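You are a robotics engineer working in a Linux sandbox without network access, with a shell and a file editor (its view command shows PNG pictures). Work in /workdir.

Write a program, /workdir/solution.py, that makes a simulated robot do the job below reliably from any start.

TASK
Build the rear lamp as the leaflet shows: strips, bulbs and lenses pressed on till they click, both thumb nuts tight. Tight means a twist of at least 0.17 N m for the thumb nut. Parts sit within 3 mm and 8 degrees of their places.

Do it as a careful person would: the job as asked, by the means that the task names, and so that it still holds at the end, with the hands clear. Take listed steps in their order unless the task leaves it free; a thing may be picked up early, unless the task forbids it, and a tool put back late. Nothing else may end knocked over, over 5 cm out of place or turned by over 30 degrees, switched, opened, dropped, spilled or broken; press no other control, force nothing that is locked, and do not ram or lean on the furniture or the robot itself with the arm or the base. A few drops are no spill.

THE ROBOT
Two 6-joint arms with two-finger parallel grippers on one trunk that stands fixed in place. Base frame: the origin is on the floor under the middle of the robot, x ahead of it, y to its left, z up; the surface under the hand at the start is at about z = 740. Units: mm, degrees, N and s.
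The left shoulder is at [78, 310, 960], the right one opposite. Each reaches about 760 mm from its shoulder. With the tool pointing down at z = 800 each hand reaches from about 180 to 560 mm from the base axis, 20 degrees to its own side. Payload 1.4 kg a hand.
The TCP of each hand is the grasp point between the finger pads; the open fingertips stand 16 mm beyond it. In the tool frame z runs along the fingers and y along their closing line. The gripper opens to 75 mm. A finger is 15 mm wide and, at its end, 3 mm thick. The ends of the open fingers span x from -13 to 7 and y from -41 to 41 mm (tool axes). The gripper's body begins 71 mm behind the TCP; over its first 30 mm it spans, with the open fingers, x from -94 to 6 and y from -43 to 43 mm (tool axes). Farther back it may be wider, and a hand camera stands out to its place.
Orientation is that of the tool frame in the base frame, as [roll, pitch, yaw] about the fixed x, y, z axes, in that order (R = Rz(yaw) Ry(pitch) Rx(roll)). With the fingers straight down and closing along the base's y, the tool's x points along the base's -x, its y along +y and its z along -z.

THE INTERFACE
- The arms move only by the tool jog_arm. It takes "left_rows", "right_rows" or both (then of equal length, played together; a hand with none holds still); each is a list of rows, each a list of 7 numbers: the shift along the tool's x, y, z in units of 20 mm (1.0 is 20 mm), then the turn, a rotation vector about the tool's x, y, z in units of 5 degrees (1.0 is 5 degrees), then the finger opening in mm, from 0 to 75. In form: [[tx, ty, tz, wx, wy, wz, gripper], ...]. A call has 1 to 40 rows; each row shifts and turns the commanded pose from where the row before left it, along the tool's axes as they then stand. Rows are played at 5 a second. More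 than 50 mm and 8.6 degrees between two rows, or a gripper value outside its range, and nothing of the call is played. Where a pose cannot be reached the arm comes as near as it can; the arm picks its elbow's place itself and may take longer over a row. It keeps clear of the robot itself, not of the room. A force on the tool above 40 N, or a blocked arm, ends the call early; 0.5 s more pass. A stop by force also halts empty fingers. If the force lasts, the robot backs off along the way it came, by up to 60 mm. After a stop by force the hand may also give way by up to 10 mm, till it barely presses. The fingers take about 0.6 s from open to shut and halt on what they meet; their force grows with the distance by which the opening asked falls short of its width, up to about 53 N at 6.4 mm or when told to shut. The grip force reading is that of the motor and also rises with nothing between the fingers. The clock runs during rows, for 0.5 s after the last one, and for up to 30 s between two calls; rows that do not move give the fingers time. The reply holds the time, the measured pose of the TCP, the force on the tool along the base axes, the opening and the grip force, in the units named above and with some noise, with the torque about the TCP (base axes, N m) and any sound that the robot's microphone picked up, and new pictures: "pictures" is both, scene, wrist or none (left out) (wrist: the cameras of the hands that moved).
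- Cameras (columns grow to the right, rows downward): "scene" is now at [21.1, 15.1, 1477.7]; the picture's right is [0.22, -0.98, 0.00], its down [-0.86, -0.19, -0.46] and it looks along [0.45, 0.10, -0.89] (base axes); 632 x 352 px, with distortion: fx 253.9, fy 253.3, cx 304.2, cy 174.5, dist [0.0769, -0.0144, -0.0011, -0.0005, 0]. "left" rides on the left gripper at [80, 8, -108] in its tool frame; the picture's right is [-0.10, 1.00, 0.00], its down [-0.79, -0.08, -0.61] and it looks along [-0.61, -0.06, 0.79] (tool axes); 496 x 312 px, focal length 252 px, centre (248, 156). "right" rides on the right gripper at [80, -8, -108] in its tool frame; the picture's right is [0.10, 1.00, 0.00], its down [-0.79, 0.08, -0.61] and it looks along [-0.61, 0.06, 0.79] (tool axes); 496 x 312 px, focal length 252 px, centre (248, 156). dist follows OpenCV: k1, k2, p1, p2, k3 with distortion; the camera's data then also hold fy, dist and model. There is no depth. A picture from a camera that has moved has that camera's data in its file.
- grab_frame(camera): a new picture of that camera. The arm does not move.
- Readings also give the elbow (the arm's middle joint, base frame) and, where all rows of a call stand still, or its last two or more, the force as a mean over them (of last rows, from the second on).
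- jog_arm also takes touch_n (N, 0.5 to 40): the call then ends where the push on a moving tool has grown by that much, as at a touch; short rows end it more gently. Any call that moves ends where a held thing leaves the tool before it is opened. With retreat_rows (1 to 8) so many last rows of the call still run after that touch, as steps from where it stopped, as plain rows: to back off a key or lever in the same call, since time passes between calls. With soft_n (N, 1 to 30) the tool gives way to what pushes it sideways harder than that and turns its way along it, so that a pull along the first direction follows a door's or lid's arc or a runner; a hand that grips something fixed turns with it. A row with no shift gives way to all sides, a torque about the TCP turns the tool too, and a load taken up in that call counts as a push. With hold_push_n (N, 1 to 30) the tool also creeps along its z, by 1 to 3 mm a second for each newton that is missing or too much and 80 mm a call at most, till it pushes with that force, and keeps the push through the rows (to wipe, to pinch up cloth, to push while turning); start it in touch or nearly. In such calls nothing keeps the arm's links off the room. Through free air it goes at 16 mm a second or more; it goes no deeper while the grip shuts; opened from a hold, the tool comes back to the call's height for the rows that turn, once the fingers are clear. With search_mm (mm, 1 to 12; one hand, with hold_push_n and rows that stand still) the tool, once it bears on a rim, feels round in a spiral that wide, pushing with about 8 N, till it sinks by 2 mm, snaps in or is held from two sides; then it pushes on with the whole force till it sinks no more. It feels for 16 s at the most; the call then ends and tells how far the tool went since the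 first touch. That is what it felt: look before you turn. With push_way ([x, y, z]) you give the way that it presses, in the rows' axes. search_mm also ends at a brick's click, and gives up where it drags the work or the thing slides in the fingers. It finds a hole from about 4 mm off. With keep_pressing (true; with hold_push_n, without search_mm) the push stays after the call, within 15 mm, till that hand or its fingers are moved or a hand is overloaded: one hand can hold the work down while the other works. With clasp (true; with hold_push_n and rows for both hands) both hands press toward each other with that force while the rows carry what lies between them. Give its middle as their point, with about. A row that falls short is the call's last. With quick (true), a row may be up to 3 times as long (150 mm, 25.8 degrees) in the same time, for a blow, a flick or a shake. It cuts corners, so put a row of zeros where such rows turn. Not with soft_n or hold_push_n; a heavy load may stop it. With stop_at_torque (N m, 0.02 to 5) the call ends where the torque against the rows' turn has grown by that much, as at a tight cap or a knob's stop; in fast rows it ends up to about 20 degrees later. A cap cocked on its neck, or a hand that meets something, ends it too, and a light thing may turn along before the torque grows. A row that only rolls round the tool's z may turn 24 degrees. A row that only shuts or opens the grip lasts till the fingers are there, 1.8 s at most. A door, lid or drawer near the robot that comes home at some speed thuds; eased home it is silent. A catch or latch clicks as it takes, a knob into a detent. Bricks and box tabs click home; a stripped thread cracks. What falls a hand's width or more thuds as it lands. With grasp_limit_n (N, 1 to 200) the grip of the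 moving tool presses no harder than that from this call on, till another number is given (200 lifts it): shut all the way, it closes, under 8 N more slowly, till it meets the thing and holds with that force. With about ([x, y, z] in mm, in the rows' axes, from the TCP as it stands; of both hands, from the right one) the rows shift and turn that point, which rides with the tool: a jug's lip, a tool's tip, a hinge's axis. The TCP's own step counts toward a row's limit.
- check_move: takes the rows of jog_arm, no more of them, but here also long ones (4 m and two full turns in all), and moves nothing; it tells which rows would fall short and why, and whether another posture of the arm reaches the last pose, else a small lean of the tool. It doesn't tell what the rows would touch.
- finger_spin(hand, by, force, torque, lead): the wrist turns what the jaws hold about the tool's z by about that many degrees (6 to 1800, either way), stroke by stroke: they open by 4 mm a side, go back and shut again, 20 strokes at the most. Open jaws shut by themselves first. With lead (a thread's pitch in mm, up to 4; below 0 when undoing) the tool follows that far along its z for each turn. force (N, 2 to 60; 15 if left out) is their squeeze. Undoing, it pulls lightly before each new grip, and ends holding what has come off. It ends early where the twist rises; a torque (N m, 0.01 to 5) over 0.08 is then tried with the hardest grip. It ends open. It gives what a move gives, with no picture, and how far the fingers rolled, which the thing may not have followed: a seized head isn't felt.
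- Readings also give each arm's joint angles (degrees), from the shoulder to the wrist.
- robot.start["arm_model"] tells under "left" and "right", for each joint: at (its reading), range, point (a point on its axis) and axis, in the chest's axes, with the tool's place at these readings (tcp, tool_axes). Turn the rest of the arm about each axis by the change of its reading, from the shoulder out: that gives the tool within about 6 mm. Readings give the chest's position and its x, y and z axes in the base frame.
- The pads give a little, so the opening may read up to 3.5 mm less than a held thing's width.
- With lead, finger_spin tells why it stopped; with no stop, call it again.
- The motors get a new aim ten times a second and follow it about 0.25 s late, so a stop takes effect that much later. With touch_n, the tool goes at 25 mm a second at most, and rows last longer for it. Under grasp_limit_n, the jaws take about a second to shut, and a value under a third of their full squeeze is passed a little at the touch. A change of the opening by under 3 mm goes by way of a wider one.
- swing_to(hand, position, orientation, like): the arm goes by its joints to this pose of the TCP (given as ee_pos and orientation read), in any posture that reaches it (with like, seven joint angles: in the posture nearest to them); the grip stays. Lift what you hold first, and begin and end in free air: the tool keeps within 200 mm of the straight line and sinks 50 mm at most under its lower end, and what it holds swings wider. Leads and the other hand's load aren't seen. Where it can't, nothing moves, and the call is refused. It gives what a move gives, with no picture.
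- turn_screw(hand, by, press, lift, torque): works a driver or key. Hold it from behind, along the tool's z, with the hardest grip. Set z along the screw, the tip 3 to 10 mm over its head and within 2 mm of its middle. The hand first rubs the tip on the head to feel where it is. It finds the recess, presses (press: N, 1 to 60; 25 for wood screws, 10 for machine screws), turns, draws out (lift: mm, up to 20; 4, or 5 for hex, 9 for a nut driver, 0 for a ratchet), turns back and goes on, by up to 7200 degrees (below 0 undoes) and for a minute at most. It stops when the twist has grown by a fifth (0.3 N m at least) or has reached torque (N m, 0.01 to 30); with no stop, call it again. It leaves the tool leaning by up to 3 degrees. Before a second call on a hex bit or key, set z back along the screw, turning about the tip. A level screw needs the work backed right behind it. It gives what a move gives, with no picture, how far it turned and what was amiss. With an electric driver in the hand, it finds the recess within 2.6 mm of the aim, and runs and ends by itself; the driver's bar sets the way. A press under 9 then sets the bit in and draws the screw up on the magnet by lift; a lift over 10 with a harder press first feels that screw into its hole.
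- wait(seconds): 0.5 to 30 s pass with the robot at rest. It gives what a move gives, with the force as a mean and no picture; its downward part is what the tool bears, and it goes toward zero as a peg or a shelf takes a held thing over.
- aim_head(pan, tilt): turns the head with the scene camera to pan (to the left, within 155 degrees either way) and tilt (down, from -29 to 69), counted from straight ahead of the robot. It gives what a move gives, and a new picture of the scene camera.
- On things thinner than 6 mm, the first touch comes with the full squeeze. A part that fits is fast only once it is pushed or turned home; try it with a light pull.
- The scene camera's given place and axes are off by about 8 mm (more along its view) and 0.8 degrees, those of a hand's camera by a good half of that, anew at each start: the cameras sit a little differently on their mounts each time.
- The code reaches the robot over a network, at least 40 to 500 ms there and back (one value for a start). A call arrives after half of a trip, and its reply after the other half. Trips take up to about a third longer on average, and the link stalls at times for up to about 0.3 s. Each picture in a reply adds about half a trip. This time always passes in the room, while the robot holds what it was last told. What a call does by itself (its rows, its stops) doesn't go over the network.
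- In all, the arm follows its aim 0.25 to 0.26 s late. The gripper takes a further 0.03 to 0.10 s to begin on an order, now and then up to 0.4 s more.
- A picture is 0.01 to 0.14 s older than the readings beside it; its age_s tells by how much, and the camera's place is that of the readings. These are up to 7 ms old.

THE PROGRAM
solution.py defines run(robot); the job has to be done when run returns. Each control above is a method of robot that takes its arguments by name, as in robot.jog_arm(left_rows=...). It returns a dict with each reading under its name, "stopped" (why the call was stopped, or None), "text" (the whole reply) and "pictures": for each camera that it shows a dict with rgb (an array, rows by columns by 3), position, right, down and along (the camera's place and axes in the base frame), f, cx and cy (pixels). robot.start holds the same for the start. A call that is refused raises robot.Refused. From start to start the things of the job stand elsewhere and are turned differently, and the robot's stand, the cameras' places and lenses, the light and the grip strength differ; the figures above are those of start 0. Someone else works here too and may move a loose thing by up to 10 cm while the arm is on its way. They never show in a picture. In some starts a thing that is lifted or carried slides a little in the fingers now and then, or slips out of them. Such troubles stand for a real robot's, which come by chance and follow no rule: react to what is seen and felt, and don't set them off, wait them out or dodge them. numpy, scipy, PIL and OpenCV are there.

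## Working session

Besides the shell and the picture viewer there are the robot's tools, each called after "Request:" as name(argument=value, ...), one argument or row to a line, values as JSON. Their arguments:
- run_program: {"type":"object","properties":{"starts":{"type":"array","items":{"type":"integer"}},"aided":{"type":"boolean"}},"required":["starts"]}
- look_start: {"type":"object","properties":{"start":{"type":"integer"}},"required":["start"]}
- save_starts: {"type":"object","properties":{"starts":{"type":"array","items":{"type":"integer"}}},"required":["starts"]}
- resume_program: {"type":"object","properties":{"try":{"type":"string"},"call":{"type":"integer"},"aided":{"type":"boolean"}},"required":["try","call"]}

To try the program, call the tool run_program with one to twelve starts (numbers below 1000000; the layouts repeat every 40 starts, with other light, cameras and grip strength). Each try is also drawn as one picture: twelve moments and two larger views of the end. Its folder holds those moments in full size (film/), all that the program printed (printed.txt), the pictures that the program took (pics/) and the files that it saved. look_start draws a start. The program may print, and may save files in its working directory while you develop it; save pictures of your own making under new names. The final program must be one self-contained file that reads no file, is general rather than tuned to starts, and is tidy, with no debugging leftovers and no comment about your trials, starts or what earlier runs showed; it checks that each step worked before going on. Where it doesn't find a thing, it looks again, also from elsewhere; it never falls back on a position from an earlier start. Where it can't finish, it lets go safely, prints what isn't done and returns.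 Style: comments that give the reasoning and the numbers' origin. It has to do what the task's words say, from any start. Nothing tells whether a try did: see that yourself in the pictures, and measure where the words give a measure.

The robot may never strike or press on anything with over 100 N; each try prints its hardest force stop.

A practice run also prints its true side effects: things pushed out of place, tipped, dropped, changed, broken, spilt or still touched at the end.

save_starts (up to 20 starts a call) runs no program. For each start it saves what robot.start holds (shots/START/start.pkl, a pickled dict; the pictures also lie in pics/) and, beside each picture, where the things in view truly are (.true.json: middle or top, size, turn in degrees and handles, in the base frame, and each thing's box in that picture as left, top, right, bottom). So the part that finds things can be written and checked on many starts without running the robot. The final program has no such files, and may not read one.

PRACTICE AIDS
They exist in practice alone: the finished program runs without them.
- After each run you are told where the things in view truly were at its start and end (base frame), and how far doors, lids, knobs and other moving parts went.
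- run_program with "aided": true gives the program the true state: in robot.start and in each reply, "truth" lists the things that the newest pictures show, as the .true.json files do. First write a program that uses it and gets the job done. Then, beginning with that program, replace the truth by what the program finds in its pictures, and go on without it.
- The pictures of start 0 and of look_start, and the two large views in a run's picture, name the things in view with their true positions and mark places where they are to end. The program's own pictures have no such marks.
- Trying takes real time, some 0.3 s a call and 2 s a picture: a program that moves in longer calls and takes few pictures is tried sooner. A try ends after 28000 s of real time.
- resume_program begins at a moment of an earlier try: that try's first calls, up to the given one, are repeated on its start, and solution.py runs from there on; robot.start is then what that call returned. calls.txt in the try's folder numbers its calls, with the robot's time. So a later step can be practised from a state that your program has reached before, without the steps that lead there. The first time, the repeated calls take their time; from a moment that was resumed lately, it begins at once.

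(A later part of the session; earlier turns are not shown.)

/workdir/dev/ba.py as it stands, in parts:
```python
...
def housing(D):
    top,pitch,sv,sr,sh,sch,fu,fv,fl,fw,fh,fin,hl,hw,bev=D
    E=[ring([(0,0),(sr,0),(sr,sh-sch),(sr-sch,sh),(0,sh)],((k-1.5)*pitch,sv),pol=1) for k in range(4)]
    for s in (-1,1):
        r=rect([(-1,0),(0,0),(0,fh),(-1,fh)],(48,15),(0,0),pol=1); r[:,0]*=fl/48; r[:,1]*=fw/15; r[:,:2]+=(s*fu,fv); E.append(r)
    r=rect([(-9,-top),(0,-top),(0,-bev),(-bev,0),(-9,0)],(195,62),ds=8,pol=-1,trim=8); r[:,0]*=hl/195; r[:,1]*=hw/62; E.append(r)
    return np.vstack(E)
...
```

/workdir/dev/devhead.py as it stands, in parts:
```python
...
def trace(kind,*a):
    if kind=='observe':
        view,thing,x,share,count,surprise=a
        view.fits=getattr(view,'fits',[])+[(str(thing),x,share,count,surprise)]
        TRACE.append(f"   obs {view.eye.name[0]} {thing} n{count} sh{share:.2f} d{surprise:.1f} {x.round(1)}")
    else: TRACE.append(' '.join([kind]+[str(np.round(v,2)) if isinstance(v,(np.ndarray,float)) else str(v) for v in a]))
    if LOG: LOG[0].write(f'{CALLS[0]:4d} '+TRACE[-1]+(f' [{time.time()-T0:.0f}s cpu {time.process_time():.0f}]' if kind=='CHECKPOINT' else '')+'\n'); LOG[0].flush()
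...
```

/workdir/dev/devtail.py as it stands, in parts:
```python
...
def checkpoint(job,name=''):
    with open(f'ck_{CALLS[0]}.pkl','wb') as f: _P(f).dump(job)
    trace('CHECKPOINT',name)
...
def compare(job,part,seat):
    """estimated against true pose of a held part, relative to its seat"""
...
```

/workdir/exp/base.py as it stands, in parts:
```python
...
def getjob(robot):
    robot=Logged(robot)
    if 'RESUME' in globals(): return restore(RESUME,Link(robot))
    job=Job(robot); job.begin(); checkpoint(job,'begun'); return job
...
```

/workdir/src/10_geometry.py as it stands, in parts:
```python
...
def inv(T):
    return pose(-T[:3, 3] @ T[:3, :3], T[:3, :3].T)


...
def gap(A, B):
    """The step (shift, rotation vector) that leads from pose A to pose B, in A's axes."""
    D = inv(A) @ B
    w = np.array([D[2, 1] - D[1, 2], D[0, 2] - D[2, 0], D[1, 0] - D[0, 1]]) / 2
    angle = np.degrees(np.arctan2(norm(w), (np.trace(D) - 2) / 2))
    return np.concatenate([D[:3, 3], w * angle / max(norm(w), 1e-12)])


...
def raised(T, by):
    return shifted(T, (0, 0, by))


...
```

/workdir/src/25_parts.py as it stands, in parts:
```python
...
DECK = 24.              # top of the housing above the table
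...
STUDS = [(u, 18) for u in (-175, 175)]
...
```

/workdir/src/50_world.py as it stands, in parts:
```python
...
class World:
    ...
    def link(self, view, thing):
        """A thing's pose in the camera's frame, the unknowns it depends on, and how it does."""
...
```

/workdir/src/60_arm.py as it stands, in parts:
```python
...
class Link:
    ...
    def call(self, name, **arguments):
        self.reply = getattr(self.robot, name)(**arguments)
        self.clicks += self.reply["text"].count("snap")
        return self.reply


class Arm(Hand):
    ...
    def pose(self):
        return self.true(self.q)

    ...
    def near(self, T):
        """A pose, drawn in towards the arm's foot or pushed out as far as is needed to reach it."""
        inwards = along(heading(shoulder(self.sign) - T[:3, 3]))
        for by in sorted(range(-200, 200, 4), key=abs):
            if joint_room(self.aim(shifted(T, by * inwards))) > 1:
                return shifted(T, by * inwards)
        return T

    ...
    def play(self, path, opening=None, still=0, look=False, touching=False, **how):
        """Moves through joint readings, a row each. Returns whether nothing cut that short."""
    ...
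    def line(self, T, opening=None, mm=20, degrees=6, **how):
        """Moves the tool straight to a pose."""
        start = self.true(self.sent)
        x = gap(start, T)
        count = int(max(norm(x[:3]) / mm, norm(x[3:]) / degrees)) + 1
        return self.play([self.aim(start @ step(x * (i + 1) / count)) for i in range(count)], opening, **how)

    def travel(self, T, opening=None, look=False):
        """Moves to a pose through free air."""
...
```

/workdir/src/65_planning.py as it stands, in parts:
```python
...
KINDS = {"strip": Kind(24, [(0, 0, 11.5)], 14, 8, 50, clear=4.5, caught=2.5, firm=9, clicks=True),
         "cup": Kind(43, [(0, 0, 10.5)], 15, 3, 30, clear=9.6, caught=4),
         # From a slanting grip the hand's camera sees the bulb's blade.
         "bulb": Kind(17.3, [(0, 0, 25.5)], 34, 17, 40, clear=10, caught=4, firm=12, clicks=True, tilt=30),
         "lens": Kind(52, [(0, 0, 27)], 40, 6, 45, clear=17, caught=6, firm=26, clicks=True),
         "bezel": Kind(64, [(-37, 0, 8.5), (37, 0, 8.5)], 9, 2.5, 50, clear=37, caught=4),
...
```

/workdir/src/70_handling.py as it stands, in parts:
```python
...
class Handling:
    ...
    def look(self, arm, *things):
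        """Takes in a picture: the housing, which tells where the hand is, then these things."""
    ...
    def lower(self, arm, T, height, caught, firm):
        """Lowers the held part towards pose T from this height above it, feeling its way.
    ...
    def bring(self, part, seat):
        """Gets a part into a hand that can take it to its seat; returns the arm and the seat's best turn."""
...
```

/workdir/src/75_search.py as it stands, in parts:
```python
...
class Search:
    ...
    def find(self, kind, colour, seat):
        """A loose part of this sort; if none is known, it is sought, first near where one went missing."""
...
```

```bash
cd /workdir && cat src/75_search.py exp/base.py exp/e7.py dev/build.py dev/devhead.py dev/devtail.py dev/off.py dev/ed.py
```

```text
# ---------------------------------------------------------------- finding things

def covers(camera, places):
    """Which places a hand camera shows with room around them, clear of shut fingers and the plate."""
    x, y, z = put(inv(camera), places).T
    ray = camera[:3, 3] - places
    passes = places + ray * (PLATE[:, 2].max() - TABLE) / ray[:, 2:]
    return (well_seen(camera, places, Hand.RANGE - 25) & (abs(x) < .8 * z) & (y > -.48 * z)
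            & ((y < -.2 * z) | (abs(x) > .3 * z)) & (abs(passes[:, :2]) > PLATE.max(0)[:2] + 10).any(1))


class Search:
    def head_view(self, pan):
        view = View(self.link.call("aim_head", pan=float(pan), tilt=62)["pictures"]["scene"])
        robot = [PLATE] + [lump for arm in self.arms for lump in arm_lumps(arm.sign, arm.q)]
        view.paint(view.free, [put(inv(view.given), lump) for lump in robot], 0, 2)
        self.world.develop(view, self.head)
        return view

    def overview(self):
        """Finds housing, table and leaflet with the head's camera."""
        world, shape = self.world, SHAPES["housing", None]
        first = self.link.reply["head pan, tilt"][0]
        for pan in first + np.array([0, 35, -35, 70, -70]):
            view = self.head_view(pan)
            score, T = world.search(view, shape, pose(470 * along(pan) + TABLE * UP), 340, 14,
                                    range(0, 180, 10), world.unhidden(view, None))
            if score > .5:
                break
        else:
            raise Trouble("the housing isn't in sight")
        view = self.head_view(heading(T[:3, 3]))
        free = world.unhidden(view, None)
        score, T = world.search(view, shape, T, 24, 3, np.r_[-8:9:2, 172:189:2], free)
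        world.housing = world.add("housing", None, T)
        world.observe(view, world.housing, free, T, least=.3)
        # The table lies about as the housing does; its y axis points away from the robot.
        yaw = heading(T[:3, 3]) - 90
        T = pose(T[:3, 3], (0, 0, yaw + wrap(heading(T[:3, 0]) - yaw, 180)))
        table, T = world.search(view, SHAPES["table", None], T, 220, 15, range(-12, 13, 3), free)
        world.table = world.add("table", None, T)
        world.observe(view, world.table, free, least=.3)
        world.develop(view, self.head)
        leaflet, T = world.search(view, SHAPES["leaflet", None], world.table.T, 300, 10, range(-12, 13, 3), free)
        world.leaflet = world.add("leaflet", None, T)
        world.observe(view, world.leaflet, free, least=.1)
        world.discover(view, "bezel", None)
        trace("overview", score, table, leaflet, [(t.T[:2, 3], heading(t.T[:3, 0])) for t in world.things])

    def calibrate(self, arm):
        """Finds the camera's place on the gripper, then the arm's errors from views of the housing."""
        world, housing = self.world, self.world.housing
        self.take_turn(arm)
        views = []
        for opening in (75, 45, 15):    # against the light wall and leaflet the dark fingers show best
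            arm.travel(arm.polar(20, 300, 1150, 0, 55), opening, look=True)
            views.append(arm.view())
        arm.mount, share = arm.find_mount(views)
        trace("mount", arm.mount[:3, 3], share)
        way = housing.T[:3, 3] - shoulder(arm.sign)
        azimuth, radius = heading(way), norm(way[:2])
        for aside, short, z, turn, tilt in ((0, 80, 920, 0, 0), (0, 60, 870, 45, 10), (0, 60, 870, -45, 10),
                                            (15 * arm.sign, 120, 880, 0, 25)):
            arm.travel(arm.polar(azimuth + aside, min(radius - short, 400), z, turn, tilt), 15, look=True)
            view = arm.view()
            doubt = world.doubt(view, housing)
            if doubt[:2].max() > 8:
                free = world.unhidden(view, housing, [])
                _, T = world.search(view, housing.shape, housing.T, min(4 * doubt[:2].max() + 6, 70), 3,
                                    np.arange(-4, 5) * max(.7 * doubt[5], 1), free)
                world.observe(view, housing, free, T)
            else:
                world.scan(view, thorough=True)
        trace("errors", arm.error[:9])

    def places(self):
        """Where on the table a part could lie within the arms' reach."""
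        world = self.world
        places = put(world.table.T, grid(*(np.arange(12 - half, half, 25) for half in TABLE_HALF), [0]))
        reach = np.min([norm((places - shoulder(arm.sign))[:, :2], axis=1) for arm in self.arms], 0)
        x, y, _ = put(inv(world.leaflet.T), places).T
        return places[(reach < 780) & ((y < 0) | (abs(x) > LEAFLET_HALF[0]))
                      & (distance(world.housing, places + 3 * UP) > 0)]

    def survey(self, arm, places, done, least):
        """Looks these places over, each time from where most of what is still unseen shows.

        It ends when done() or when no view is left that is worth least places.
        """
        poses = [arm.polar(azimuth, radius, 930, turn, tilt) for azimuth in range(-100, 121, 15)
                 for radius in (220, 320, 420) for turn in (-50, 0, 50) for tilt in (0, 20)]
        sights = np.array([covers(T @ arm.mount, places) for T in poses])
        worth = np.ones(len(places))
        while not done():
            doubtful = sum(norm(places - thing.T[:3, 3], axis=1) < 25 for thing in self.world.loose() if thing.belief < 2)
            gains = sights @ (worth + 30 * doubtful * worth)
            order = (-gains / [800 + apart(T, arm.pose) for T in poses]).argsort()
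            room = Room(self.world, arm, alone=True)
            best = next((i for i in order if gains[i] >= least and joint_room(arm.aim(poses[i])) > 5
                         and room.clearance(arm.aim(poses[i]), 15) > 30), None)
            if best is None:
                return
            self.take_turn(arm)
            arm.travel(poses[best], 15, look=True)
            self.world.scan(arm.view(), thorough=True)
            trace("surveyed", gains[best], poses[best][:3, 3])
            worth[sights[best]] *= .2
            sights[best] = False

    def missing(self):
        """The sorts of parts of which too few have been seen twice."""
        things = [(thing.kind, thing.colour) for thing in self.world.things if thing.belief >= 2 or thing.on]
        return [sort for sort, (number, _, _) in EVIDENT.items() if things.count(sort) < number and sort[0] != "rack"]

    def take_stock(self):
        """Calibrates each arm and lets it look over its side of the table."""
        places = self.places()
        reach = [norm(places - shoulder(arm.sign), axis=1) for arm in self.arms]
        for arm, own, other in zip(self.arms, reach, reach[::-1]):
            self.calibrate(arm)
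            self.survey(arm, places[own < other + 40], lambda: not self.missing(), 25)
        for arm in self.arms[::-1]:
            self.survey(arm, places, lambda: not self.missing(), 6)

    def find(self, kind, colour, seat):
        """A loose part of this sort; if none is known, it is sought, first near where one went missing."""
        world = self.world

        def known():
            return [thing for thing in world.loose() if (thing.kind, thing.colour) == (kind, colour)]

        def done():
            return world.count(kind, colour) >= EVIDENT[kind, colour][0]

        places = self.places()
        if not done() and (kind, colour) in world.last_seen:
            spot = world.last_seen.pop((kind, colour))
            for arm in sorted(self.arms, key=lambda arm: norm(spot - shoulder(arm.sign))):
                self.survey(arm, places[norm(places - spot, axis=1) < 140], done, 4)
        for arm in self.arms:
            self.survey(arm, places, known, 3)
        if not known():
            raise Trouble(f"no {colour or 'more'} {kind} is to be seen")
        return min(known(), key=lambda thing: (thing.belief < 2, apart(thing.T, world.housing.T @ seat)))
class Job(Handling,Search):
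    def __init__(self,robot):
        self.link=Link(robot); self.world=w=World(); self.head=Head(); w.filter.add(self.head,self.head.SIGMAS)
        self.arms=self.left,self.right=[Arm(n,self.link,w) for n in ('left','right')]
        self.left.other,self.right.other=self.right,self.left
    def begin(self):
        for arm in self.arms: arm.play(between(arm.sign,arm.q,arm.aim(arm.home),45,8))
        self.overview(); self.take_stock()
        trace('things',[(str(t),t.belief,t.T[:3,3].round().tolist()) for t in self.world.loose()])
        print('missing',self.missing(),'surplus',[k for k in EVIDENT if self.world.count(*k)>EVIDENT[k][0]],'rack',self.world.count('rack',None),CALLS[0])
def getjob(robot):
    robot=Logged(robot)
    if 'RESUME' in globals(): return restore(RESUME,Link(robot))
    job=Job(robot); job.begin(); checkpoint(job,'begun'); return job
SEATS=[('strip',None,pose((*f,DECK))) for f in FRAMES]+[(k,c if k!='cup' else None,pose((*s,DECK))) for k in('cup','bulb','lens') for s,c in zip(SOCKETS,LIGHTS)]+[('bezel',None,pose((0,18,DECK+3.2)))]
def run(robot):
    job=getjob(robot); w=job.world
    for kind,colour,seat in SEATS[len([t for t in w.things if t.on]):globals().get('UPTO',99)]:
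        for attempt in range(4):
            try:
                part=job.find(kind,colour,seat)
                arm,s=job.bring(part,seat); job.insert(arm,s); checkpoint(job,f'{part} on'); break
            except Trouble as e:
                print('TROUBLE',e,CALLS[0]); trace('TROUBLE',e)
                if any(a.held for a in job.arms): return
        else: return
        print(part,arm.name[0],CALLS[0],end='; ')
import sys,glob
parts=[open(f).read() for f in sorted(glob.glob('/workdir/src/[0-9]*.py'))]
extra=[open(f'/workdir/{f}').read() for f in ['dev/devhead.py','dev/devtail.py']+[a for a in sys.argv[1:] if a.endswith('.py')]]
sets='\n'.join(a for a in sys.argv[1:] if '=' in a)
src=''.join(parts)+'\n'+'\n'.join(extra)+'\n'+sets+'\n'
compile(src,'solution.py','exec'); open('/workdir/solution.py','w').write(src); print('built',src.count('\n'))
# ---- development only
import pickle, os, time, sys
np.set_printoptions(precision=2,suppress=True,linewidth=170,legacy='1.25')
TRACE=[]; T0=time.time()
def trace(kind,*a):
    if kind=='observe':
        view,thing,x,share,count,surprise=a
        view.fits=getattr(view,'fits',[])+[(str(thing),x,share,count,surprise)]
        TRACE.append(f"   obs {view.eye.name[0]} {thing} n{count} sh{share:.2f} d{surprise:.1f} {x.round(1)}")
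    else: TRACE.append(' '.join([kind]+[str(np.round(v,2)) if isinstance(v,(np.ndarray,float)) else str(v) for v in a]))
    if LOG: LOG[0].write(f'{CALLS[0]:4d} '+TRACE[-1]+(f' [{time.time()-T0:.0f}s cpu {time.process_time():.0f}]' if kind=='CHECKPOINT' else '')+'\n'); LOG[0].flush()
LOG=[]; CALLS=[0]
# ---- development only: logging and checkpoints
class Logged:
    def __init__(s,robot):
        s._r=robot; s.start=robot.start; s.Refused=robot.Refused
        s._f=open('log.pkl','wb'); s._put('start',{},robot.start); LOG.append(open('trace.txt','w'))
    def _put(s,name,kw,r):
        pickle.dump((CALLS[0],name,kw,r),s._f); s._f.flush()
    def __getattr__(s,name):
        fn=getattr(s._r,name)
        def call(**kw):
            r=fn(**kw); CALLS[0]+=1; s._put(name,kw,r)
            odd=[l for l in r['text'].split('\n') if not l.startswith(('left_','right_','chest','head','t:','stops so far','hardest press')) and 'allow a turn' not in l]
            side='right' if 'right_rows' in kw or kw.get('hand')=='right' else 'left'
            opts={k:(round(v,2) if isinstance(v,float) else v) for k,v in kw.items() if not k.endswith('rows') and k!='pictures'}
            trace(f"{name} {side[0]} {len(kw.get(side+'_rows',[]))} {opts or ''} t={r.get('t')} p={r.get(side+'_ee_pos')} F={r.get(side+'_mean force',r.get(side+'_force'))} Mz={(r.get(side+'_wrist_torque') or [0,0,0])[2]} o={r.get(side+'_opening')} g={r.get(side+'_grip_force')}",*odd)
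            return r
        return call
class _P(pickle.Pickler):
    def persistent_id(s,o):
        if isinstance(o,type) and globals().get(o.__name__) is o: return ('c',o.__name__)
        if isinstance(o,Shape):
            for k,v in SHAPES.items():
                if v is o: return ('s',k)
        if isinstance(o,Link): return ('l',)
        if isinstance(o,View): return ('v',)
class _U(pickle.Unpickler):
    def persistent_load(s,p): return globals()[p[1]] if p[0]=='c' else SHAPES[p[1]] if p[0]=='s' else s.link if p[0]=='l' else None
def checkpoint(job,name=''):
    with open(f'ck_{CALLS[0]}.pkl','wb') as f: _P(f).dump(job)
    trace('CHECKPOINT',name)
def restore(path,link):
    with open(path,'rb') as f:
        u=_U(f); u.link=link; CALLS[0]=int(path.split('_')[-1][:-4]); return u.load()
def true_pose(t):
    return pose((*t['centre'][:2],t['centre'][2]-t['size'][2]/2),(0,0,t['yaw']))
def compare(job,part,seat):
    """estimated against true pose of a held part, relative to its seat"""
    checkpoint(job,f'{part} over')
    tr=job.link.reply.get('truth') or []
    H=[t for t in tr if t['name']=='lamp housing']
    if H: job.trueH=pose((*H[0]['centre'][:2],TABLE),(0,0,H[0]['yaw']))
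    if not hasattr(job,'trueH'): return
    H=job.trueH
    if abs(wrap(heading(H[:3,0])-heading(job.world.housing.T[:3,0])))>90: H=H@spin(180)
    E=inv(job.world.housing.T)@part.pose
    C=[inv(H)@true_pose(t) for t in tr if t['name'].endswith(part.kind)]
    if not C: return
    T=min(C,key=lambda T:norm(T[:3,3]-E[:3,3])); mid=put(E,(0,0,KINDS[part.kind].top/2))-UP*KINDS[part.kind].top/2
    if norm(T[:3,3]-E[:3,3])<20: trace('COMPARE',str(part),mid-T[:3,3],0. if part.round else wrap(heading(E[:3,0])-heading(T[:3,0]),180))
# offline access to a run: the built solution.py, a checkpoint and the log
import sys; sys.path.insert(0,'/workdir/dev')
exec(compile(open('/workdir/solution.py').read(),'/workdir/solution.py','exec'))
from common import pics,bgr,up,label,load,json,glob
from common import grid as montage
def rundir(n,start=None): return sorted(glob.glob(f'/workdir/runs/{n:03d}_*' + (f'start{start}' if start is not None else '')))[0]
def replies(d): return {n:(name,kw,r) for n,name,kw,r in load(d+'/log.pkl')}
def job_at(d,n):
    class R: start=replies(d)[n][2]
    return restore(f'{d}/ck_{n}.pkl',Link(R))
def canvas(view,k=2,gam=.7): return up(bgr(view.rgb.astype(np.uint8),False,gam),k)
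def dots(im,u,k=2,col=(0,255,0),r=12):
    for p in np.clip(u,-50,2000): cv2.circle(im,tuple(np.round(((p+.5)*k-.5)*16).astype(int).tolist()),r,col,-1,cv2.LINE_AA,4)
    return im
def overlay(job,arm,r,things=None,k=2,crop=None):
    v=View(r['pictures'][arm.name]); job.link.reply=r; v.joints=arm.q; v.opening=arm.opening; v.eye=arm
    im=cv2.resize(canvas(v,1,.7),None,fx=k,fy=k,interpolation=cv2.INTER_CUBIC)
    for t in things or job.world.things:
        if t.kind in('table',): continue
        M=inv(arm.camera(v))@t.pose
        dots(im,v.outline(t.shape,M,v.free)[1],k,(0,255,0) if t.on is not arm else (255,255,0),int(6*k))
    if crop is not None:
        c=v.pixels(put(inv(arm.mount),(0,0,16))).round().astype(int); a,b=crop
        im=im[max(0,k*(c[1]-b)):k*(c[1]+b),max(0,k*(c[0]-a)):k*(c[0]+a)]
    return im
def sub(f,a,b,n=1):
    f='/workdir/src/'+f if '/' not in f else f
    s=open(f).read(); assert s.count(a)>=1,(f,a); open(f,'w').write(s.replace(a,b,n))
def cut(f,a,b,new):
    """replace from the text a up to (not including) the text b"""
    f='/workdir/src/'+f if '/' not in f else f
    s=open(f).read(); i=s.index(a); j=s.index(b,i) if b else len(s); open(f,'w').write(s[:i]+new+s[j:])
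```

```bash
cd /workdir && ls runs runs/023_start0 | head -120 && tail -5 runs/023_start0/calls.txt && tail -25 runs/023_start0/trace.txt | cut -c1-220
```

```text
runs:
002_start1
004_start0
005_start0
005_start40
005_start80
006_start41
006_start43
006_start44
006_start47
006_start55
006_start64
007_start0
008_start0
009_start0
010_start0
011_start0
012_start0
013_start0
014_start0
015_start0
016_start0
017_start0
018_start0
019_start0
020_start0
021_start0
022_start0
023_start0

runs/023_start0:
calls.txt
ck_108.pkl
ck_115.pkl
ck_124.pkl
ck_133.pkl
ck_143.pkl
ck_152.pkl
ck_161.pkl
ck_170.pkl
ck_178.pkl
ck_187.pkl
ck_196.pkl
ck_206.pkl
ck_215.pkl
ck_224.pkl
ck_234.pkl
ck_242.pkl
ck_252.pkl
ck_260.pkl
ck_270.pkl
ck_278.pkl
ck_288.pkl
ck_58.pkl
ck_65.pkl
ck_74.pkl
ck_83.pkl
ck_91.pkl
ck_99.pkl
film
film.png
log.pkl
pics
printed.txt
solution.py
trace.txt
284 568.1 s jog_arm
285 569.2 s jog_arm
286 570.7 s jog_arm
287 572.0 s jog_arm
288 573.2 s jog_arm
 277    obs l housing n44 sh0.97 d0.7 [ 0.3  0.4  0.1  0.  -0.1  0. ]
 277    obs l red lens n74 sh0.70 d1.0 [ 0.1 -0.1  1.2  0.4 -0.6  0.5]
 278 jog_arm l 4  t=558.0 p=[455.7, 40.6, 823.6] F=[0.6, -0.9, -0.2] Mz=0.06 o=51.7 g=41.2
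 278    obs l housing n51 sh0.99 d1.3 [ 0.1 -0.2  0.5 -0.  -0.1  0.1]
 278    obs l red lens n74 sh0.68 d0.6 [ 0.   0.   0.   0.3 -0.3 -0. ]
 278 CHECKPOINT red lens over [491s cpu 21]
 278 COMPARE red lens [ 0.91 -0.28  0.39] 0.0
 279 jog_arm l 4  t=559.7 p=[457.1, 39.7, 821.4] F=[-3.27, 1.83, -0.17] Mz=0.0 o=51.7 g=41.8
 280 jog_arm l 5  t=561.4 p=[456.7, 40.1, 817.1] F=[0.9, -0.49, 0.36] Mz=0.02 o=51.7 g=42.1
 280 lower 15 [-0.66 -0.23 14.89  0.16 -0.03 -0.14] 0.36
 281 jog_arm l 5  t=563.0 p=[456.7, 39.7, 813.2] F=[0.45, -0.2, 0.59] Mz=0.05 o=51.7 g=41.8
 281 lower 11 [-0.33 -0.38 10.99  0.15 -0.03 -0.14] 0.59
 282 jog_arm l 5  t=564.7 p=[458.0, 39.1, 808.4] F=[-3.31, 2.45, -0.09] Mz=0.0 o=51.7 g=41.8
 282 lower 7 [ 0.4   0.66  6.16  0.1   0.18 -0.12] -0.09
 283 jog_arm l 5  t=566.4 p=[458.0, 39.3, 805.6] F=[-0.03, 0.15, 0.76] Mz=0.01 o=51.7 g=41.7
 283 lower 3 [ 0.17  0.68  3.37  0.1   0.18 -0.12] 0.76
 284 jog_arm l 5  t=568.1 p=[457.5, 39.0, 802.4] F=[-0.55, 0.43, 1.48] Mz=-0.04 o=51.7 g=41.4 heard: snap
 284 lower -1 [ 0.37 -0.01  0.2  -0.05  0.06 -0.05] 1.48
 285 jog_arm l 2  t=569.2 p=[457.4, 38.7, 802.7] F=[-1.1, 0.8, 0.1] Mz=0.0 o=51.7 g=41.6
 286 jog_arm l 3  t=570.7 p=[457.6, 39.3, 802.5] F=[-0.13, -0.21, 0.27] Mz=0.0 o=59.7 g=0.1
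 287 jog_arm l 3  t=572.0 p=[454.9, 41.3, 823.4] F=[2.9, -1.8, -1.5] Mz=-0.01 o=59.7 g=0.0
 288 jog_arm l 3  t=573.2 p=[450.5, 43.3, 852.6] F=[0.1, 1.1, -1.3] Mz=0.0 o=59.7 g=0.0
 288    obs l housing n54 sh0.99 d1.8 [ 1.   0.4  0.5  0.1 -0.1 -0.2]
 288    obs l red lens n74 sh0.73 d1.6 [ 0.8  0.3  0.1  0.1  0.  -0. ]
 288 CHECKPOINT red lens on [507s cpu 21]
```

View /workdir/runs/023_start0/film.png

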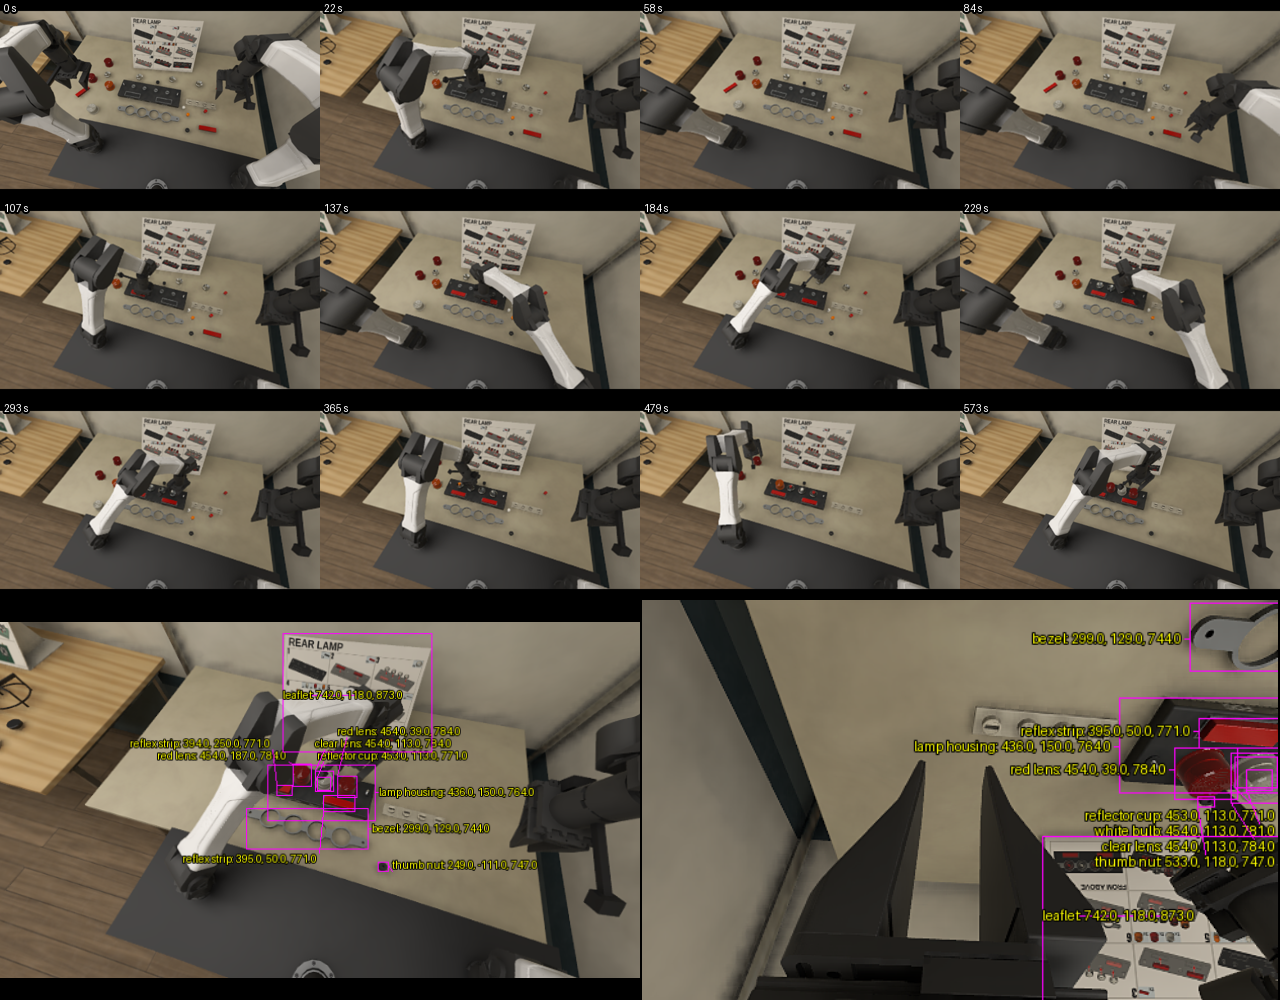

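```bash
cd /workdir && python dev/build.py exp/base.py exp/e7.py UPTO=15 "RESUME='/workdir/runs/023_start0/ck_288.pkl'"
```

```text
built 1816
```

Request:
resume_program(
  try="023_start0",
  call=288,
  aided=true,
)

```text
start 0: the program ran to its end; ended at 611 s after 23 calls; force stops 0; side effects: none; picture: runs/024_start0/film.png
truly, at the start (base frame, mm): lamp housing middle [435.0, 150.0, 764.0], turned -90.0 degrees; reflector cup middle [550.0, 251.0, 747.0], turned -39.0 degrees; reflector cup middle [522.0, 471.0, 747.0], turned 138.0 degrees; reflector cup middle [577.0, -154.0, 747.0], turned -86.0 degrees; reflector cup middle [578.0, 25.0, 747.0], turned 146.0 degrees; bezel middle [299.0, 129.0, 744.0], turned 91.0 degrees; orange bulb middle [336.0, -102.0, 757.0], turned 132.0 degrees; orange lens middle [431.0, 419.0, 760.0], turned -159.0 degrees; red bulb middle [556.0, -266.0, 757.0], turned -157.0 degrees; red lens middle [618.0, 500.0, 760.0], turned -163.0 degrees; white bulb middle [375.0, -73.0, 757.0], turned 111.0 degrees; clear lens middle [252.0, 453.0, 760.0], turned 125.0 degrees; red bulb middle [379.0, -198.0, 757.0], turned -54.0 degrees; red lens middle [463.0, 556.0, 760.0], turned 178.0 degrees; thumb nut middle [533.0, 118.0, 747.0], turned 91.0 degrees; reflex strip middle [357.0, 574.0, 747.0], turned 152.0 degrees
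truly, at the end (base frame, mm): lamp housing middle [435.0, 151.0, 764.0], turned -90.0 degrees; reflector cup middle [453.0, 114.0, 771.0], turned -54.0 degrees; bezel middle [453.0, 152.0, 772.0], turned 90.0 degrees; orange lens middle [453.0, 262.0, 784.0], turned -175.0 degrees; red lens middle [453.0, 188.0, 784.0], turned 152.0 degrees; white bulb middle [453.0, 114.0, 781.0], turned 91.0 degrees; clear lens middle [453.0, 114.0, 784.0], turned 72.0 degrees; red lens middle [453.0, 40.0, 784.0], turned 106.0 degrees; thumb nut middle [533.0, 118.0, 747.0], turned 91.0 degrees; reflex strip middle [394.0, 251.0, 771.0], turned 90.0 degrees; thumb nut middle [249.0, -111.0, 747.0], turned 52.0 degrees; reflex strip middle [394.0, 51.0, 771.0], turned 90.0 degrees; leaflet middle [742.0, 118.0, 873.0], turned -84.0 degrees
bezel l 311;
```

```bash
cd /workdir && cut -c1-200 runs/024_start0/trace.txt | grep -v "obs l \(nut\|rack\)" | grep -v recognise
```

```text
 288 plan bezel left direct 0.0 [298.51 125.15 740.33]
 289 jog_arm l 9  t=576.5 p=[306.8, 90.0, 821.2] F=[0.3, -0.9, 0.0] Mz=0.02 o=74.5 g=0.0
 289    obs l housing n17 sh0.74 d0.5 [-0.3 -0.6 -0.4 -0.1  0.   0.1]
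 289    obs l bezel n173 sh0.97 d2.0 [-0.3  0.7  0.4  0.2  0.1 -0.2]
 290 jog_arm l 4  t=578.1 p=[304.7, 88.5, 775.8] F=[-0.7, 0.9, 1.4] Mz=-0.02 o=74.5 g=0.0
 290    obs l housing n15 sh0.59 d1.3 [-0.8 -0.9 -0.7 -0.2  0.2 -0. ]
 290    obs l bezel n177 sh0.97 d3.8 [-0.9  0.6  0.7  0.1  0.  -0. ]
 291 jog_arm l 5  t=580.0 p=[304.0, 89.0, 759.4] F=[0.05, 0.35, 1.42] Mz=-0.04 o=74.5 g=0.1
 291 at grip [ 0.8   0.14 -0.92  0.    0.04  0.29]
 292 jog_arm l 2 {'grasp_limit_n': 50} t=581.3 p=[304.0, 89.3, 759.1] F=[-0.02, 0.07, 0.32] Mz=0.01 o=62.1 g=52.7
 293 jog_arm l 2  t=582.4 p=[304.1, 91.0, 770.9] F=[-0.8, -0.1, -2.7] Mz=-0.03 o=62.1 g=52.9
 294 jog_arm l 2  t=583.4 p=[303.0, 90.3, 794.2] F=[-2.5, 1.8, -1.7] Mz=-0.04 o=62.1 g=53.5
 295 jog_arm l 10  t=586.2 p=[454.1, 110.0, 845.0] F=[-2.74, 1.61, -0.27] Mz=0.0 o=62.1 g=52.9
 295    obs l housing n43 sh0.73 d1.7 [-1.1  0.8 -0.1  0.1  0.1 -0.1]
 295    obs l bezel n168 sh0.93 d0.5 [ 0.4  0.   0.8 -0.  -0.1  0.1]
 296 jog_arm l 3  t=587.7 p=[456.9, 111.1, 828.9] F=[-0.7, 1.1, -0.7] Mz=-0.02 o=62.1 g=53.2
 296    obs l housing n36 sh0.60 d1.1 [ 0.3  0.8  0.1  0.2 -0.   0.1]
 296    obs l bezel n168 sh0.92 d0.3 [ 0.  -0.   0.1 -0.  -0.  -0. ]
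 296 CHECKPOINT bezel over [433s cpu 1]
 296 COMPARE bezel [-1.41 -0.33  0.2 ] 0.07
 297 jog_arm l 4  t=589.3 p=[457.1, 110.9, 825.7] F=[-0.39, -0.01, 0.33] Mz=0.02 o=62.1 g=53.1
 298 jog_arm l 5  t=591.0 p=[458.5, 111.9, 821.3] F=[-1.13, 0.38, 0.36] Mz=0.03 o=62.1 g=52.8
 298 lower 35 [ 0.57 -0.56 34.97  0.4   0.17  0.21] 0.36
 299 jog_arm l 5  t=592.7 p=[457.4, 111.8, 816.5] F=[1.03, -0.59, -0.47] Mz=0.01 o=62.1 g=53.0
 299 lower 31 [ 0.52  0.55 30.19  0.4   0.17  0.11] -0.47
 300 jog_arm l 5  t=594.4 p=[458.1, 110.8, 812.2] F=[-2.56, 1.98, -0.1] Mz=-0.01 o=62.1 g=52.5
 300 lower 27 [-0.45 -0.11 25.89  0.4   0.17  0.11] -0.1
 301 jog_arm l 5  t=596.0 p=[457.9, 111.8, 808.8] F=[0.77, -0.79, -0.11] Mz=-0.03 o=62.1 g=53.1
 301 lower 23 [ 0.58  0.11 22.5   0.3   0.18  0.11] -0.11
 302 jog_arm l 5  t=597.7 p=[458.4, 111.2, 805.2] F=[-1.32, 0.53, -0.1] Mz=0.0 o=62.1 g=52.9
 302 lower 19 [ 0.02 -0.32 18.9   0.4   0.17  0.11] -0.1
 303 jog_arm l 5  t=599.4 p=[458.5, 111.0, 801.1] F=[-0.45, 0.34, 0.55] Mz=-0.02 o=62.1 g=52.9
 303 lower 15 [-0.15 -0.4  14.81  0.3   0.18  0.11] 0.55
 304 jog_arm l 5  t=601.1 p=[457.9, 111.6, 796.5] F=[0.82, -0.55, -0.06] Mz=0.04 o=62.1 g=53.0
 304 lower 11 [ 0.49  0.27 10.23  0.3   0.18  0.11] -0.06
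 305 jog_arm l 5  t=602.7 p=[458.8, 111.4, 793.0] F=[-2.5, 1.42, -0.32] Mz=0.02 o=62.1 g=53.2
 305 lower 7 [ 0.32 -0.57  6.73  0.4   0.17  0.11] -0.32
 306 jog_arm l 5  t=604.4 p=[458.0, 111.5, 788.9] F=[0.7, -0.73, -0.26] Mz=0.04 o=62.1 g=52.9
 306 lower 3 [0.45 0.26 2.65 0.3  0.18 0.11] -0.26
 307 jog_arm l 5  t=606.1 p=[457.5, 112.0, 786.3] F=[1.07, -0.39, 1.41] Mz=-0.02 o=62.1 g=53.6 heard: snap
 307 lower -1 [ 1.08  0.76  0.24  0.37 -0.13  0.02] 1.41
 308 jog_arm l 2  t=607.2 p=[457.9, 112.9, 786.6] F=[2.6, -3.2, 1.1] Mz=0.03 o=62.1 g=53.1
 309 jog_arm l 3  t=608.6 p=[457.8, 112.9, 786.6] F=[0.48, -0.42, -0.15] Mz=0.02 o=72.0 g=0.0
 310 jog_arm l 2  t=609.7 p=[457.9, 114.8, 795.5] F=[-0.5, -0.2, -1.6] Mz=0.02 o=72.0 g=0.1
 311 jog_arm l 4  t=611.2 p=[458.1, 113.7, 836.6] F=[5.1, -2.5, -0.3] Mz=-0.03 o=72.0 g=0.1
 311    obs l housing n57 sh0.78 d1.1 [-0.1 -0.4  0.4 -0.1  0.  -0.1]
 311    obs l bezel n26 sh0.92 d0.7 [ 0.3  0.1  0.3  0.  -0.  -0.1]
 311 CHECKPOINT bezel on [468s cpu 1]
```

View /workdir/runs/024_start0/film.png

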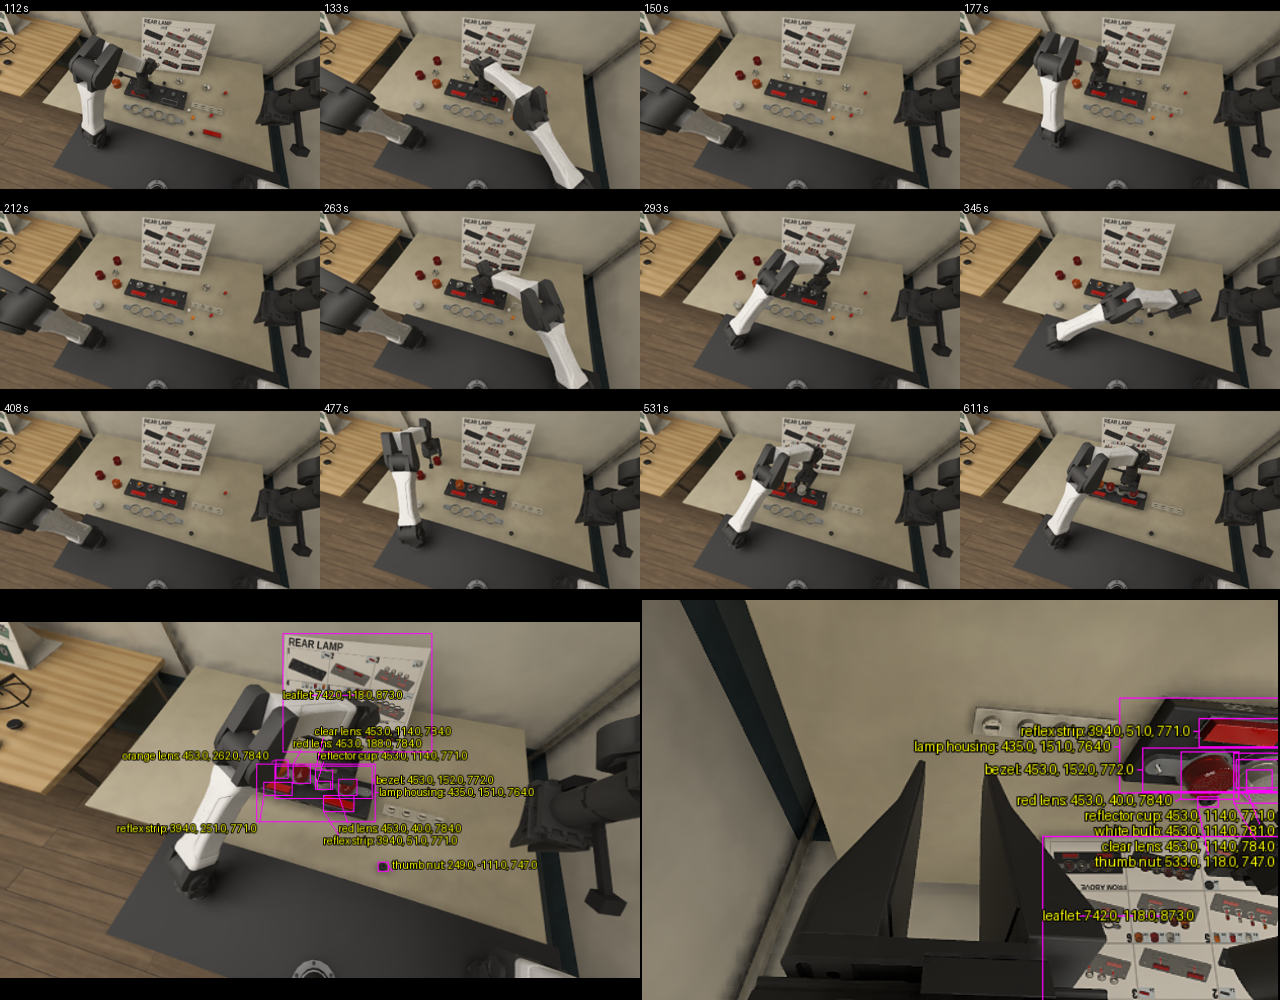

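```bash
cd /workdir && cat > exp/e10.py <<'E'
def nuts(job):
    return [(t['centre'],t['yaw'],{k:v for k,v in t.items() if k not in('name','centre','yaw','size','box')}) for t in job.link.reply.get('truth') or [] if 'nut' in t['name'] and t['centre'][2]>760]
def run(robot):
    job=getjob(robot); w=job.world
    seat=pose((*STUDS[0],DECK+11.8))
    part=job.find('nut',None,seat)
    arm,s=job.bring(part,seat); kind=KINDS['nut']; housing=w.housing
    arm.travel(arm.near(raised(housing.T@s,42)@inv(part.T)),look=True); job.look(arm,part)
    arm.line(raised(housing.T@s,kind.clear+5)@inv(part.T),mm=10,look=True); job.look(arm,part); compare(job,part,s)
    T=housing.T@s
    arm.line(raised(T,kind.clear+2)@inv(part.T),still=3)
    job.lower(arm,T,kind.clear+2,0,3)
    arm.play([],look=True,touching=True); trace('NUT',nuts(job),arm.q); checkpoint(job,'nut down')
    for by in (360,720,1800,1800):
        r=job.link.call('finger_spin',hand=arm.name,by=by,force=15,torque=.3,lead=1.)
        arm.sent=arm.q; arm.asked=arm.opening
        arm.play([],look=True,touching=True); trace('NUT',nuts(job),arm.q,gap(T@inv(part.T),arm.pose)); checkpoint(job,'spun')
E
python dev/build.py exp/base.py exp/e10.py "RESUME='/workdir/runs/024_start0/ck_311.pkl'"
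```

```text
built 1820
```

Request:
resume_program(
  try="024_start0",
  call=311,
  aided=true,
)

```text
start 0: the program ran to its end; ended at 830 s after 21 calls; force stops 0; side effects: none; picture: runs/025_start0/film.png
truly, at the start (base frame, mm): lamp housing middle [435.0, 150.0, 764.0], turned -90.0 degrees; reflector cup middle [550.0, 251.0, 747.0], turned -39.0 degrees; reflector cup middle [522.0, 471.0, 747.0], turned 138.0 degrees; reflector cup middle [577.0, -154.0, 747.0], turned -86.0 degrees; reflector cup middle [578.0, 25.0, 747.0], turned 146.0 degrees; bezel middle [299.0, 129.0, 744.0], turned 91.0 degrees; orange bulb middle [336.0, -102.0, 757.0], turned 132.0 degrees; orange lens middle [431.0, 419.0, 760.0], turned -159.0 degrees; red bulb middle [556.0, -266.0, 757.0], turned -157.0 degrees; red lens middle [618.0, 500.0, 760.0], turned -163.0 degrees; white bulb middle [375.0, -73.0, 757.0], turned 111.0 degrees; clear lens middle [252.0, 453.0, 760.0], turned 125.0 degrees; red bulb middle [379.0, -198.0, 757.0], turned -54.0 degrees; red lens middle [463.0, 556.0, 760.0], turned 178.0 degrees; thumb nut middle [533.0, 118.0, 747.0], turned 91.0 degrees; reflex strip middle [357.0, 574.0, 747.0], turned 152.0 degrees
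truly, at the end (base frame, mm): lamp housing middle [435.0, 151.0, 764.0], turned -90.0 degrees; reflector cup middle [453.0, 115.0, 771.0], turned -54.0 degrees; bezel middle [452.0, 151.0, 772.0], turned 90.0 degrees; orange lens middle [453.0, 262.0, 784.0], turned -175.0 degrees; red lens middle [453.0, 188.0, 784.0], turned 152.0 degrees; white bulb middle [453.0, 114.0, 781.0], turned 91.0 degrees; clear lens middle [453.0, 114.0, 784.0], turned 72.0 degrees; red lens middle [453.0, 40.0, 784.0], turned 106.0 degrees; thumb nut middle [453.0, 326.0, 787.0], turned 155.0 degrees; reflex strip middle [394.0, 251.0, 771.0], turned 90.0 degrees; thumb nut middle [249.0, -111.0, 747.0], turned 52.0 degrees; reflex strip middle [394.0, 51.0, 771.0], turned 90.0 degrees; leaflet middle [742.0, 118.0, 873.0], turned -84.0 degrees
```

```bash
cd /workdir && cut -c1-420 runs/025_start0/trace.txt | grep -v "obs l \(red\|rack\|bezel\)" | grep -v recognise
```

```text
 311 plan nut left direct 10.0 [531.9  112.87 739.61]
 312 jog_arm l 13  t=615.6 p=[521.7, 122.2, 823.1] F=[0.9, -0.7, 0.9] Mz=-0.01 o=36.1 g=0.0
 312    obs l housing n26 sh0.92 d1.0 [ 0.4  0.8  0.2  0.1 -0.1  0.2]
 312    obs l nut n42 sh0.95 d1.3 [-0.6  0.4 -0.2  0.1  0.1 -0.2]
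 313 jog_arm l 4  t=617.3 p=[528.9, 118.8, 779.4] F=[-4.0, 1.8, 0.9] Mz=-0.02 o=36.1 g=0.0
 313    obs l housing n16 sh1.00 d0.4 [-0.1 -0.4 -0.1 -0.1  0.  -0. ]
 313    obs l nut n42 sh0.88 d1.1 [-0.2 -0.3  0.1 -0.   0.1 -0.2]
 314 jog_arm l 5  t=619.1 p=[532.2, 119.0, 762.0] F=[-0.78, 0.23, 0.14] Mz=-0.03 o=36.1 g=0.1
 314 at grip [-0.08  0.97  0.21 -0.14  0.2  -0.11]
 315 jog_arm l 2 {'grasp_limit_n': 25} t=621.0 p=[532.6, 119.0, 763.2] F=[-0.41, 0.06, 0.62] Mz=0.04 o=23.0 g=25.2
 316 jog_arm l 3  t=622.3 p=[532.6, 119.4, 774.7] F=[-0.4, -0.6, -0.7] Mz=-0.04 o=23.0 g=25.5
 317 jog_arm l 2  t=623.4 p=[530.2, 119.9, 796.3] F=[-2.9, 1.1, -1.6] Mz=-0.02 o=23.0 g=25.7
 318 jog_arm l 13  t=626.8 p=[449.8, 324.6, 841.2] F=[-0.8, 0.4, 1.2] Mz=-0.02 o=23.0 g=25.3
 318    obs l housing n21 sh1.00 d0.9 [-0.2 -1.5 -0.2 -0.2  0.  -0.1]
 318    obs l nut n42 sh0.88 d1.1 [-0.5  0.3  0.3  0.3  0.9 -0.2]
 319 jog_arm l 4  t=628.5 p=[450.9, 325.0, 817.5] F=[-0.3, 0.1, 0.8] Mz=-0.02 o=23.0 g=25.2
 319    obs l housing n18 sh0.86 d1.1 [-0.1 -1.4 -0.2 -0.2  0.  -0. ]
 319    obs l nut n42 sh0.83 d0.8 [-0.3  0.1  0.2  0.1  0.6  0.1]
 319 CHECKPOINT nut over [58s cpu 2]
 319 COMPARE nut [ 0.38 -1.35 -0.22] 0.0
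 320 jog_arm l 4  t=630.1 p=[450.7, 325.6, 812.7] F=[1.74, 0.47, 0.35] Mz=0.01 o=23.0 g=25.5
 321 jog_arm l 5  t=631.8 p=[450.5, 325.6, 809.9] F=[-1.77, 0.24, 0.57] Mz=-0.03 o=23.0 g=25.2
 321 lower 12 [-0.09  0.2  12.93 -0.07 -0.06 -0.05] 0.57
 322 jog_arm l 5  t=633.5 p=[450.4, 325.5, 805.5] F=[-1.53, 0.06, 0.48] Mz=0.0 o=23.0 g=25.2
 322 lower 8 [-0.32  0.2   8.53 -0.03  0.04 -0.05] 0.48
 323 jog_arm l 5  t=635.2 p=[450.3, 325.1, 803.1] F=[1.07, 0.15, 6.19] Mz=0.01 o=23.0 g=25.4
 323 lower 4 [-0.67 -0.06  6.13  0.    0.13 -0.05] 6.19
 324 jog_arm l 1  t=636.0 p=[450.3, 325.1, 803.1] F=[1.41, 0.21, 5.18] Mz=0.0 o=23.0 g=25.9
 324 NUT [([453.0, 326.0, 789.0], 122.0, {'tilt': 0, 'foot_top_z': [782.0, 797.0]})] [-3.21 35.5  98.64 35.51 92.78  6.38]
 324 CHECKPOINT nut down [71s cpu 2]
 325 finger_spin l 0 {'hand': 'left', 'by': 360, 'force': 15, 'torque': 0.3, 'lead': 1.0} t=665.4 p=[451.8, 323.8, 799.0] F=[-0.76, 0.07, 0.67] Mz=0.03 o=36.9 g=0.1 fingers rolled: 360.0 strokes: 4
 326 jog_arm l 1  t=666.3 p=[451.8, 323.8, 799.0] F=[-0.95, 0.44, 0.61] Mz=0.01 o=36.9 g=0.1
 326 NUT [([453.0, 326.0, 788.0], 136.0, {'tilt': 0, 'foot_top_z': [781.0, 796.0]})] [-2.96 35.7  99.39 33.93 93.14  7.3 ] [-0.91 -1.86 -1.95 -0.13 -0.57 -0.66]
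 326 CHECKPOINT spun [121s cpu 2]
 327 finger_spin l 0 {'hand': 'left', 'by': 720, 'force': 15, 'torque': 0.3, 'lead': 1.0} t=734.7 p=[455.2, 324.2, 795.0] F=[0.46, -0.15, -0.72] Mz=-0.01 o=56.0 g=0.1 fingers rolled: 360.0 strokes: 8
 328 jog_arm l 1  t=735.6 p=[455.2, 324.2, 795.1] F=[-0.54, 0.19, -0.51] Mz=0.02 o=56.0 g=0.0
 328 NUT [([453.0, 326.0, 787.0], 124.0, {'tilt': 0, 'foot_top_z': [780.0, 795.0]})] [  4.85  30.5  112.69  27.03  94.75 -93.7 ] [  1.14   2.09   1.98   0.08   0.71 108.06]
 328 CHECKPOINT spun [242s cpu 2]
 329 finger_spin l 0 {'hand': 'left', 'by': 1800, 'force': 15, 'torque': 0.3, 'lead': 1.0} t=821.6 p=[449.3, 324.3, 821.4] F=[1.6, 0.5, 3.0] Mz=0.02 o=74.3 g=0.1 stopped: the force on the tool changed by as much as was asked; the commanded pose is now the measured one fingers rolled: 285.0 strokes: 3
 330 jog_arm l 1  t=822.4 p=[449.3, 324.3, 821.4] F=[2.51, -0.08, 3.36] Mz=-0.03 o=74.3 g=0.0
 330 NUT [([453.0, 326.0, 787.0], 155.0, {'tilt': 0, 'foot_top_z': [779.0, 794.0]})] [  0.29  33.45  97.78  39.1   93.45 -21.74] [ -1.23  -0.62 -23.99   0.15   0.72  31.64]
 330 CHECKPOINT spun [334s cpu 2]
 331 finger_spin l 0 {'hand': 'left', 'by': 1800, 'force': 15, 'torque': 0.3, 'lead': 1.0} t=829.2 p=[449.2, 325.4, 820.5] F=[-0.33, -0.05, 0.19] Mz=0.02 o=0.0 g=1.5 fingers rolled: 0.0 strokes: 0 stopped: the jaws are shut, and hold nothing
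 332 jog_arm l 1  t=830.1 p=[449.2, 325.4, 820.5] F=[-0.16, 0.07, 0.12] Mz=0.02 o=0.0 g=1.3
 332 NUT [([453.0, 326.0, 787.0], 155.0, {'tilt': 0, 'foot_top_z': [779.0, 794.0]})] [  0.21  33.48  97.98  38.79  93.64 -21.73] [ -1.23   0.47 -23.07  -0.05   0.65  31.54]
 332 CHECKPOINT spun [339s cpu 2]
```

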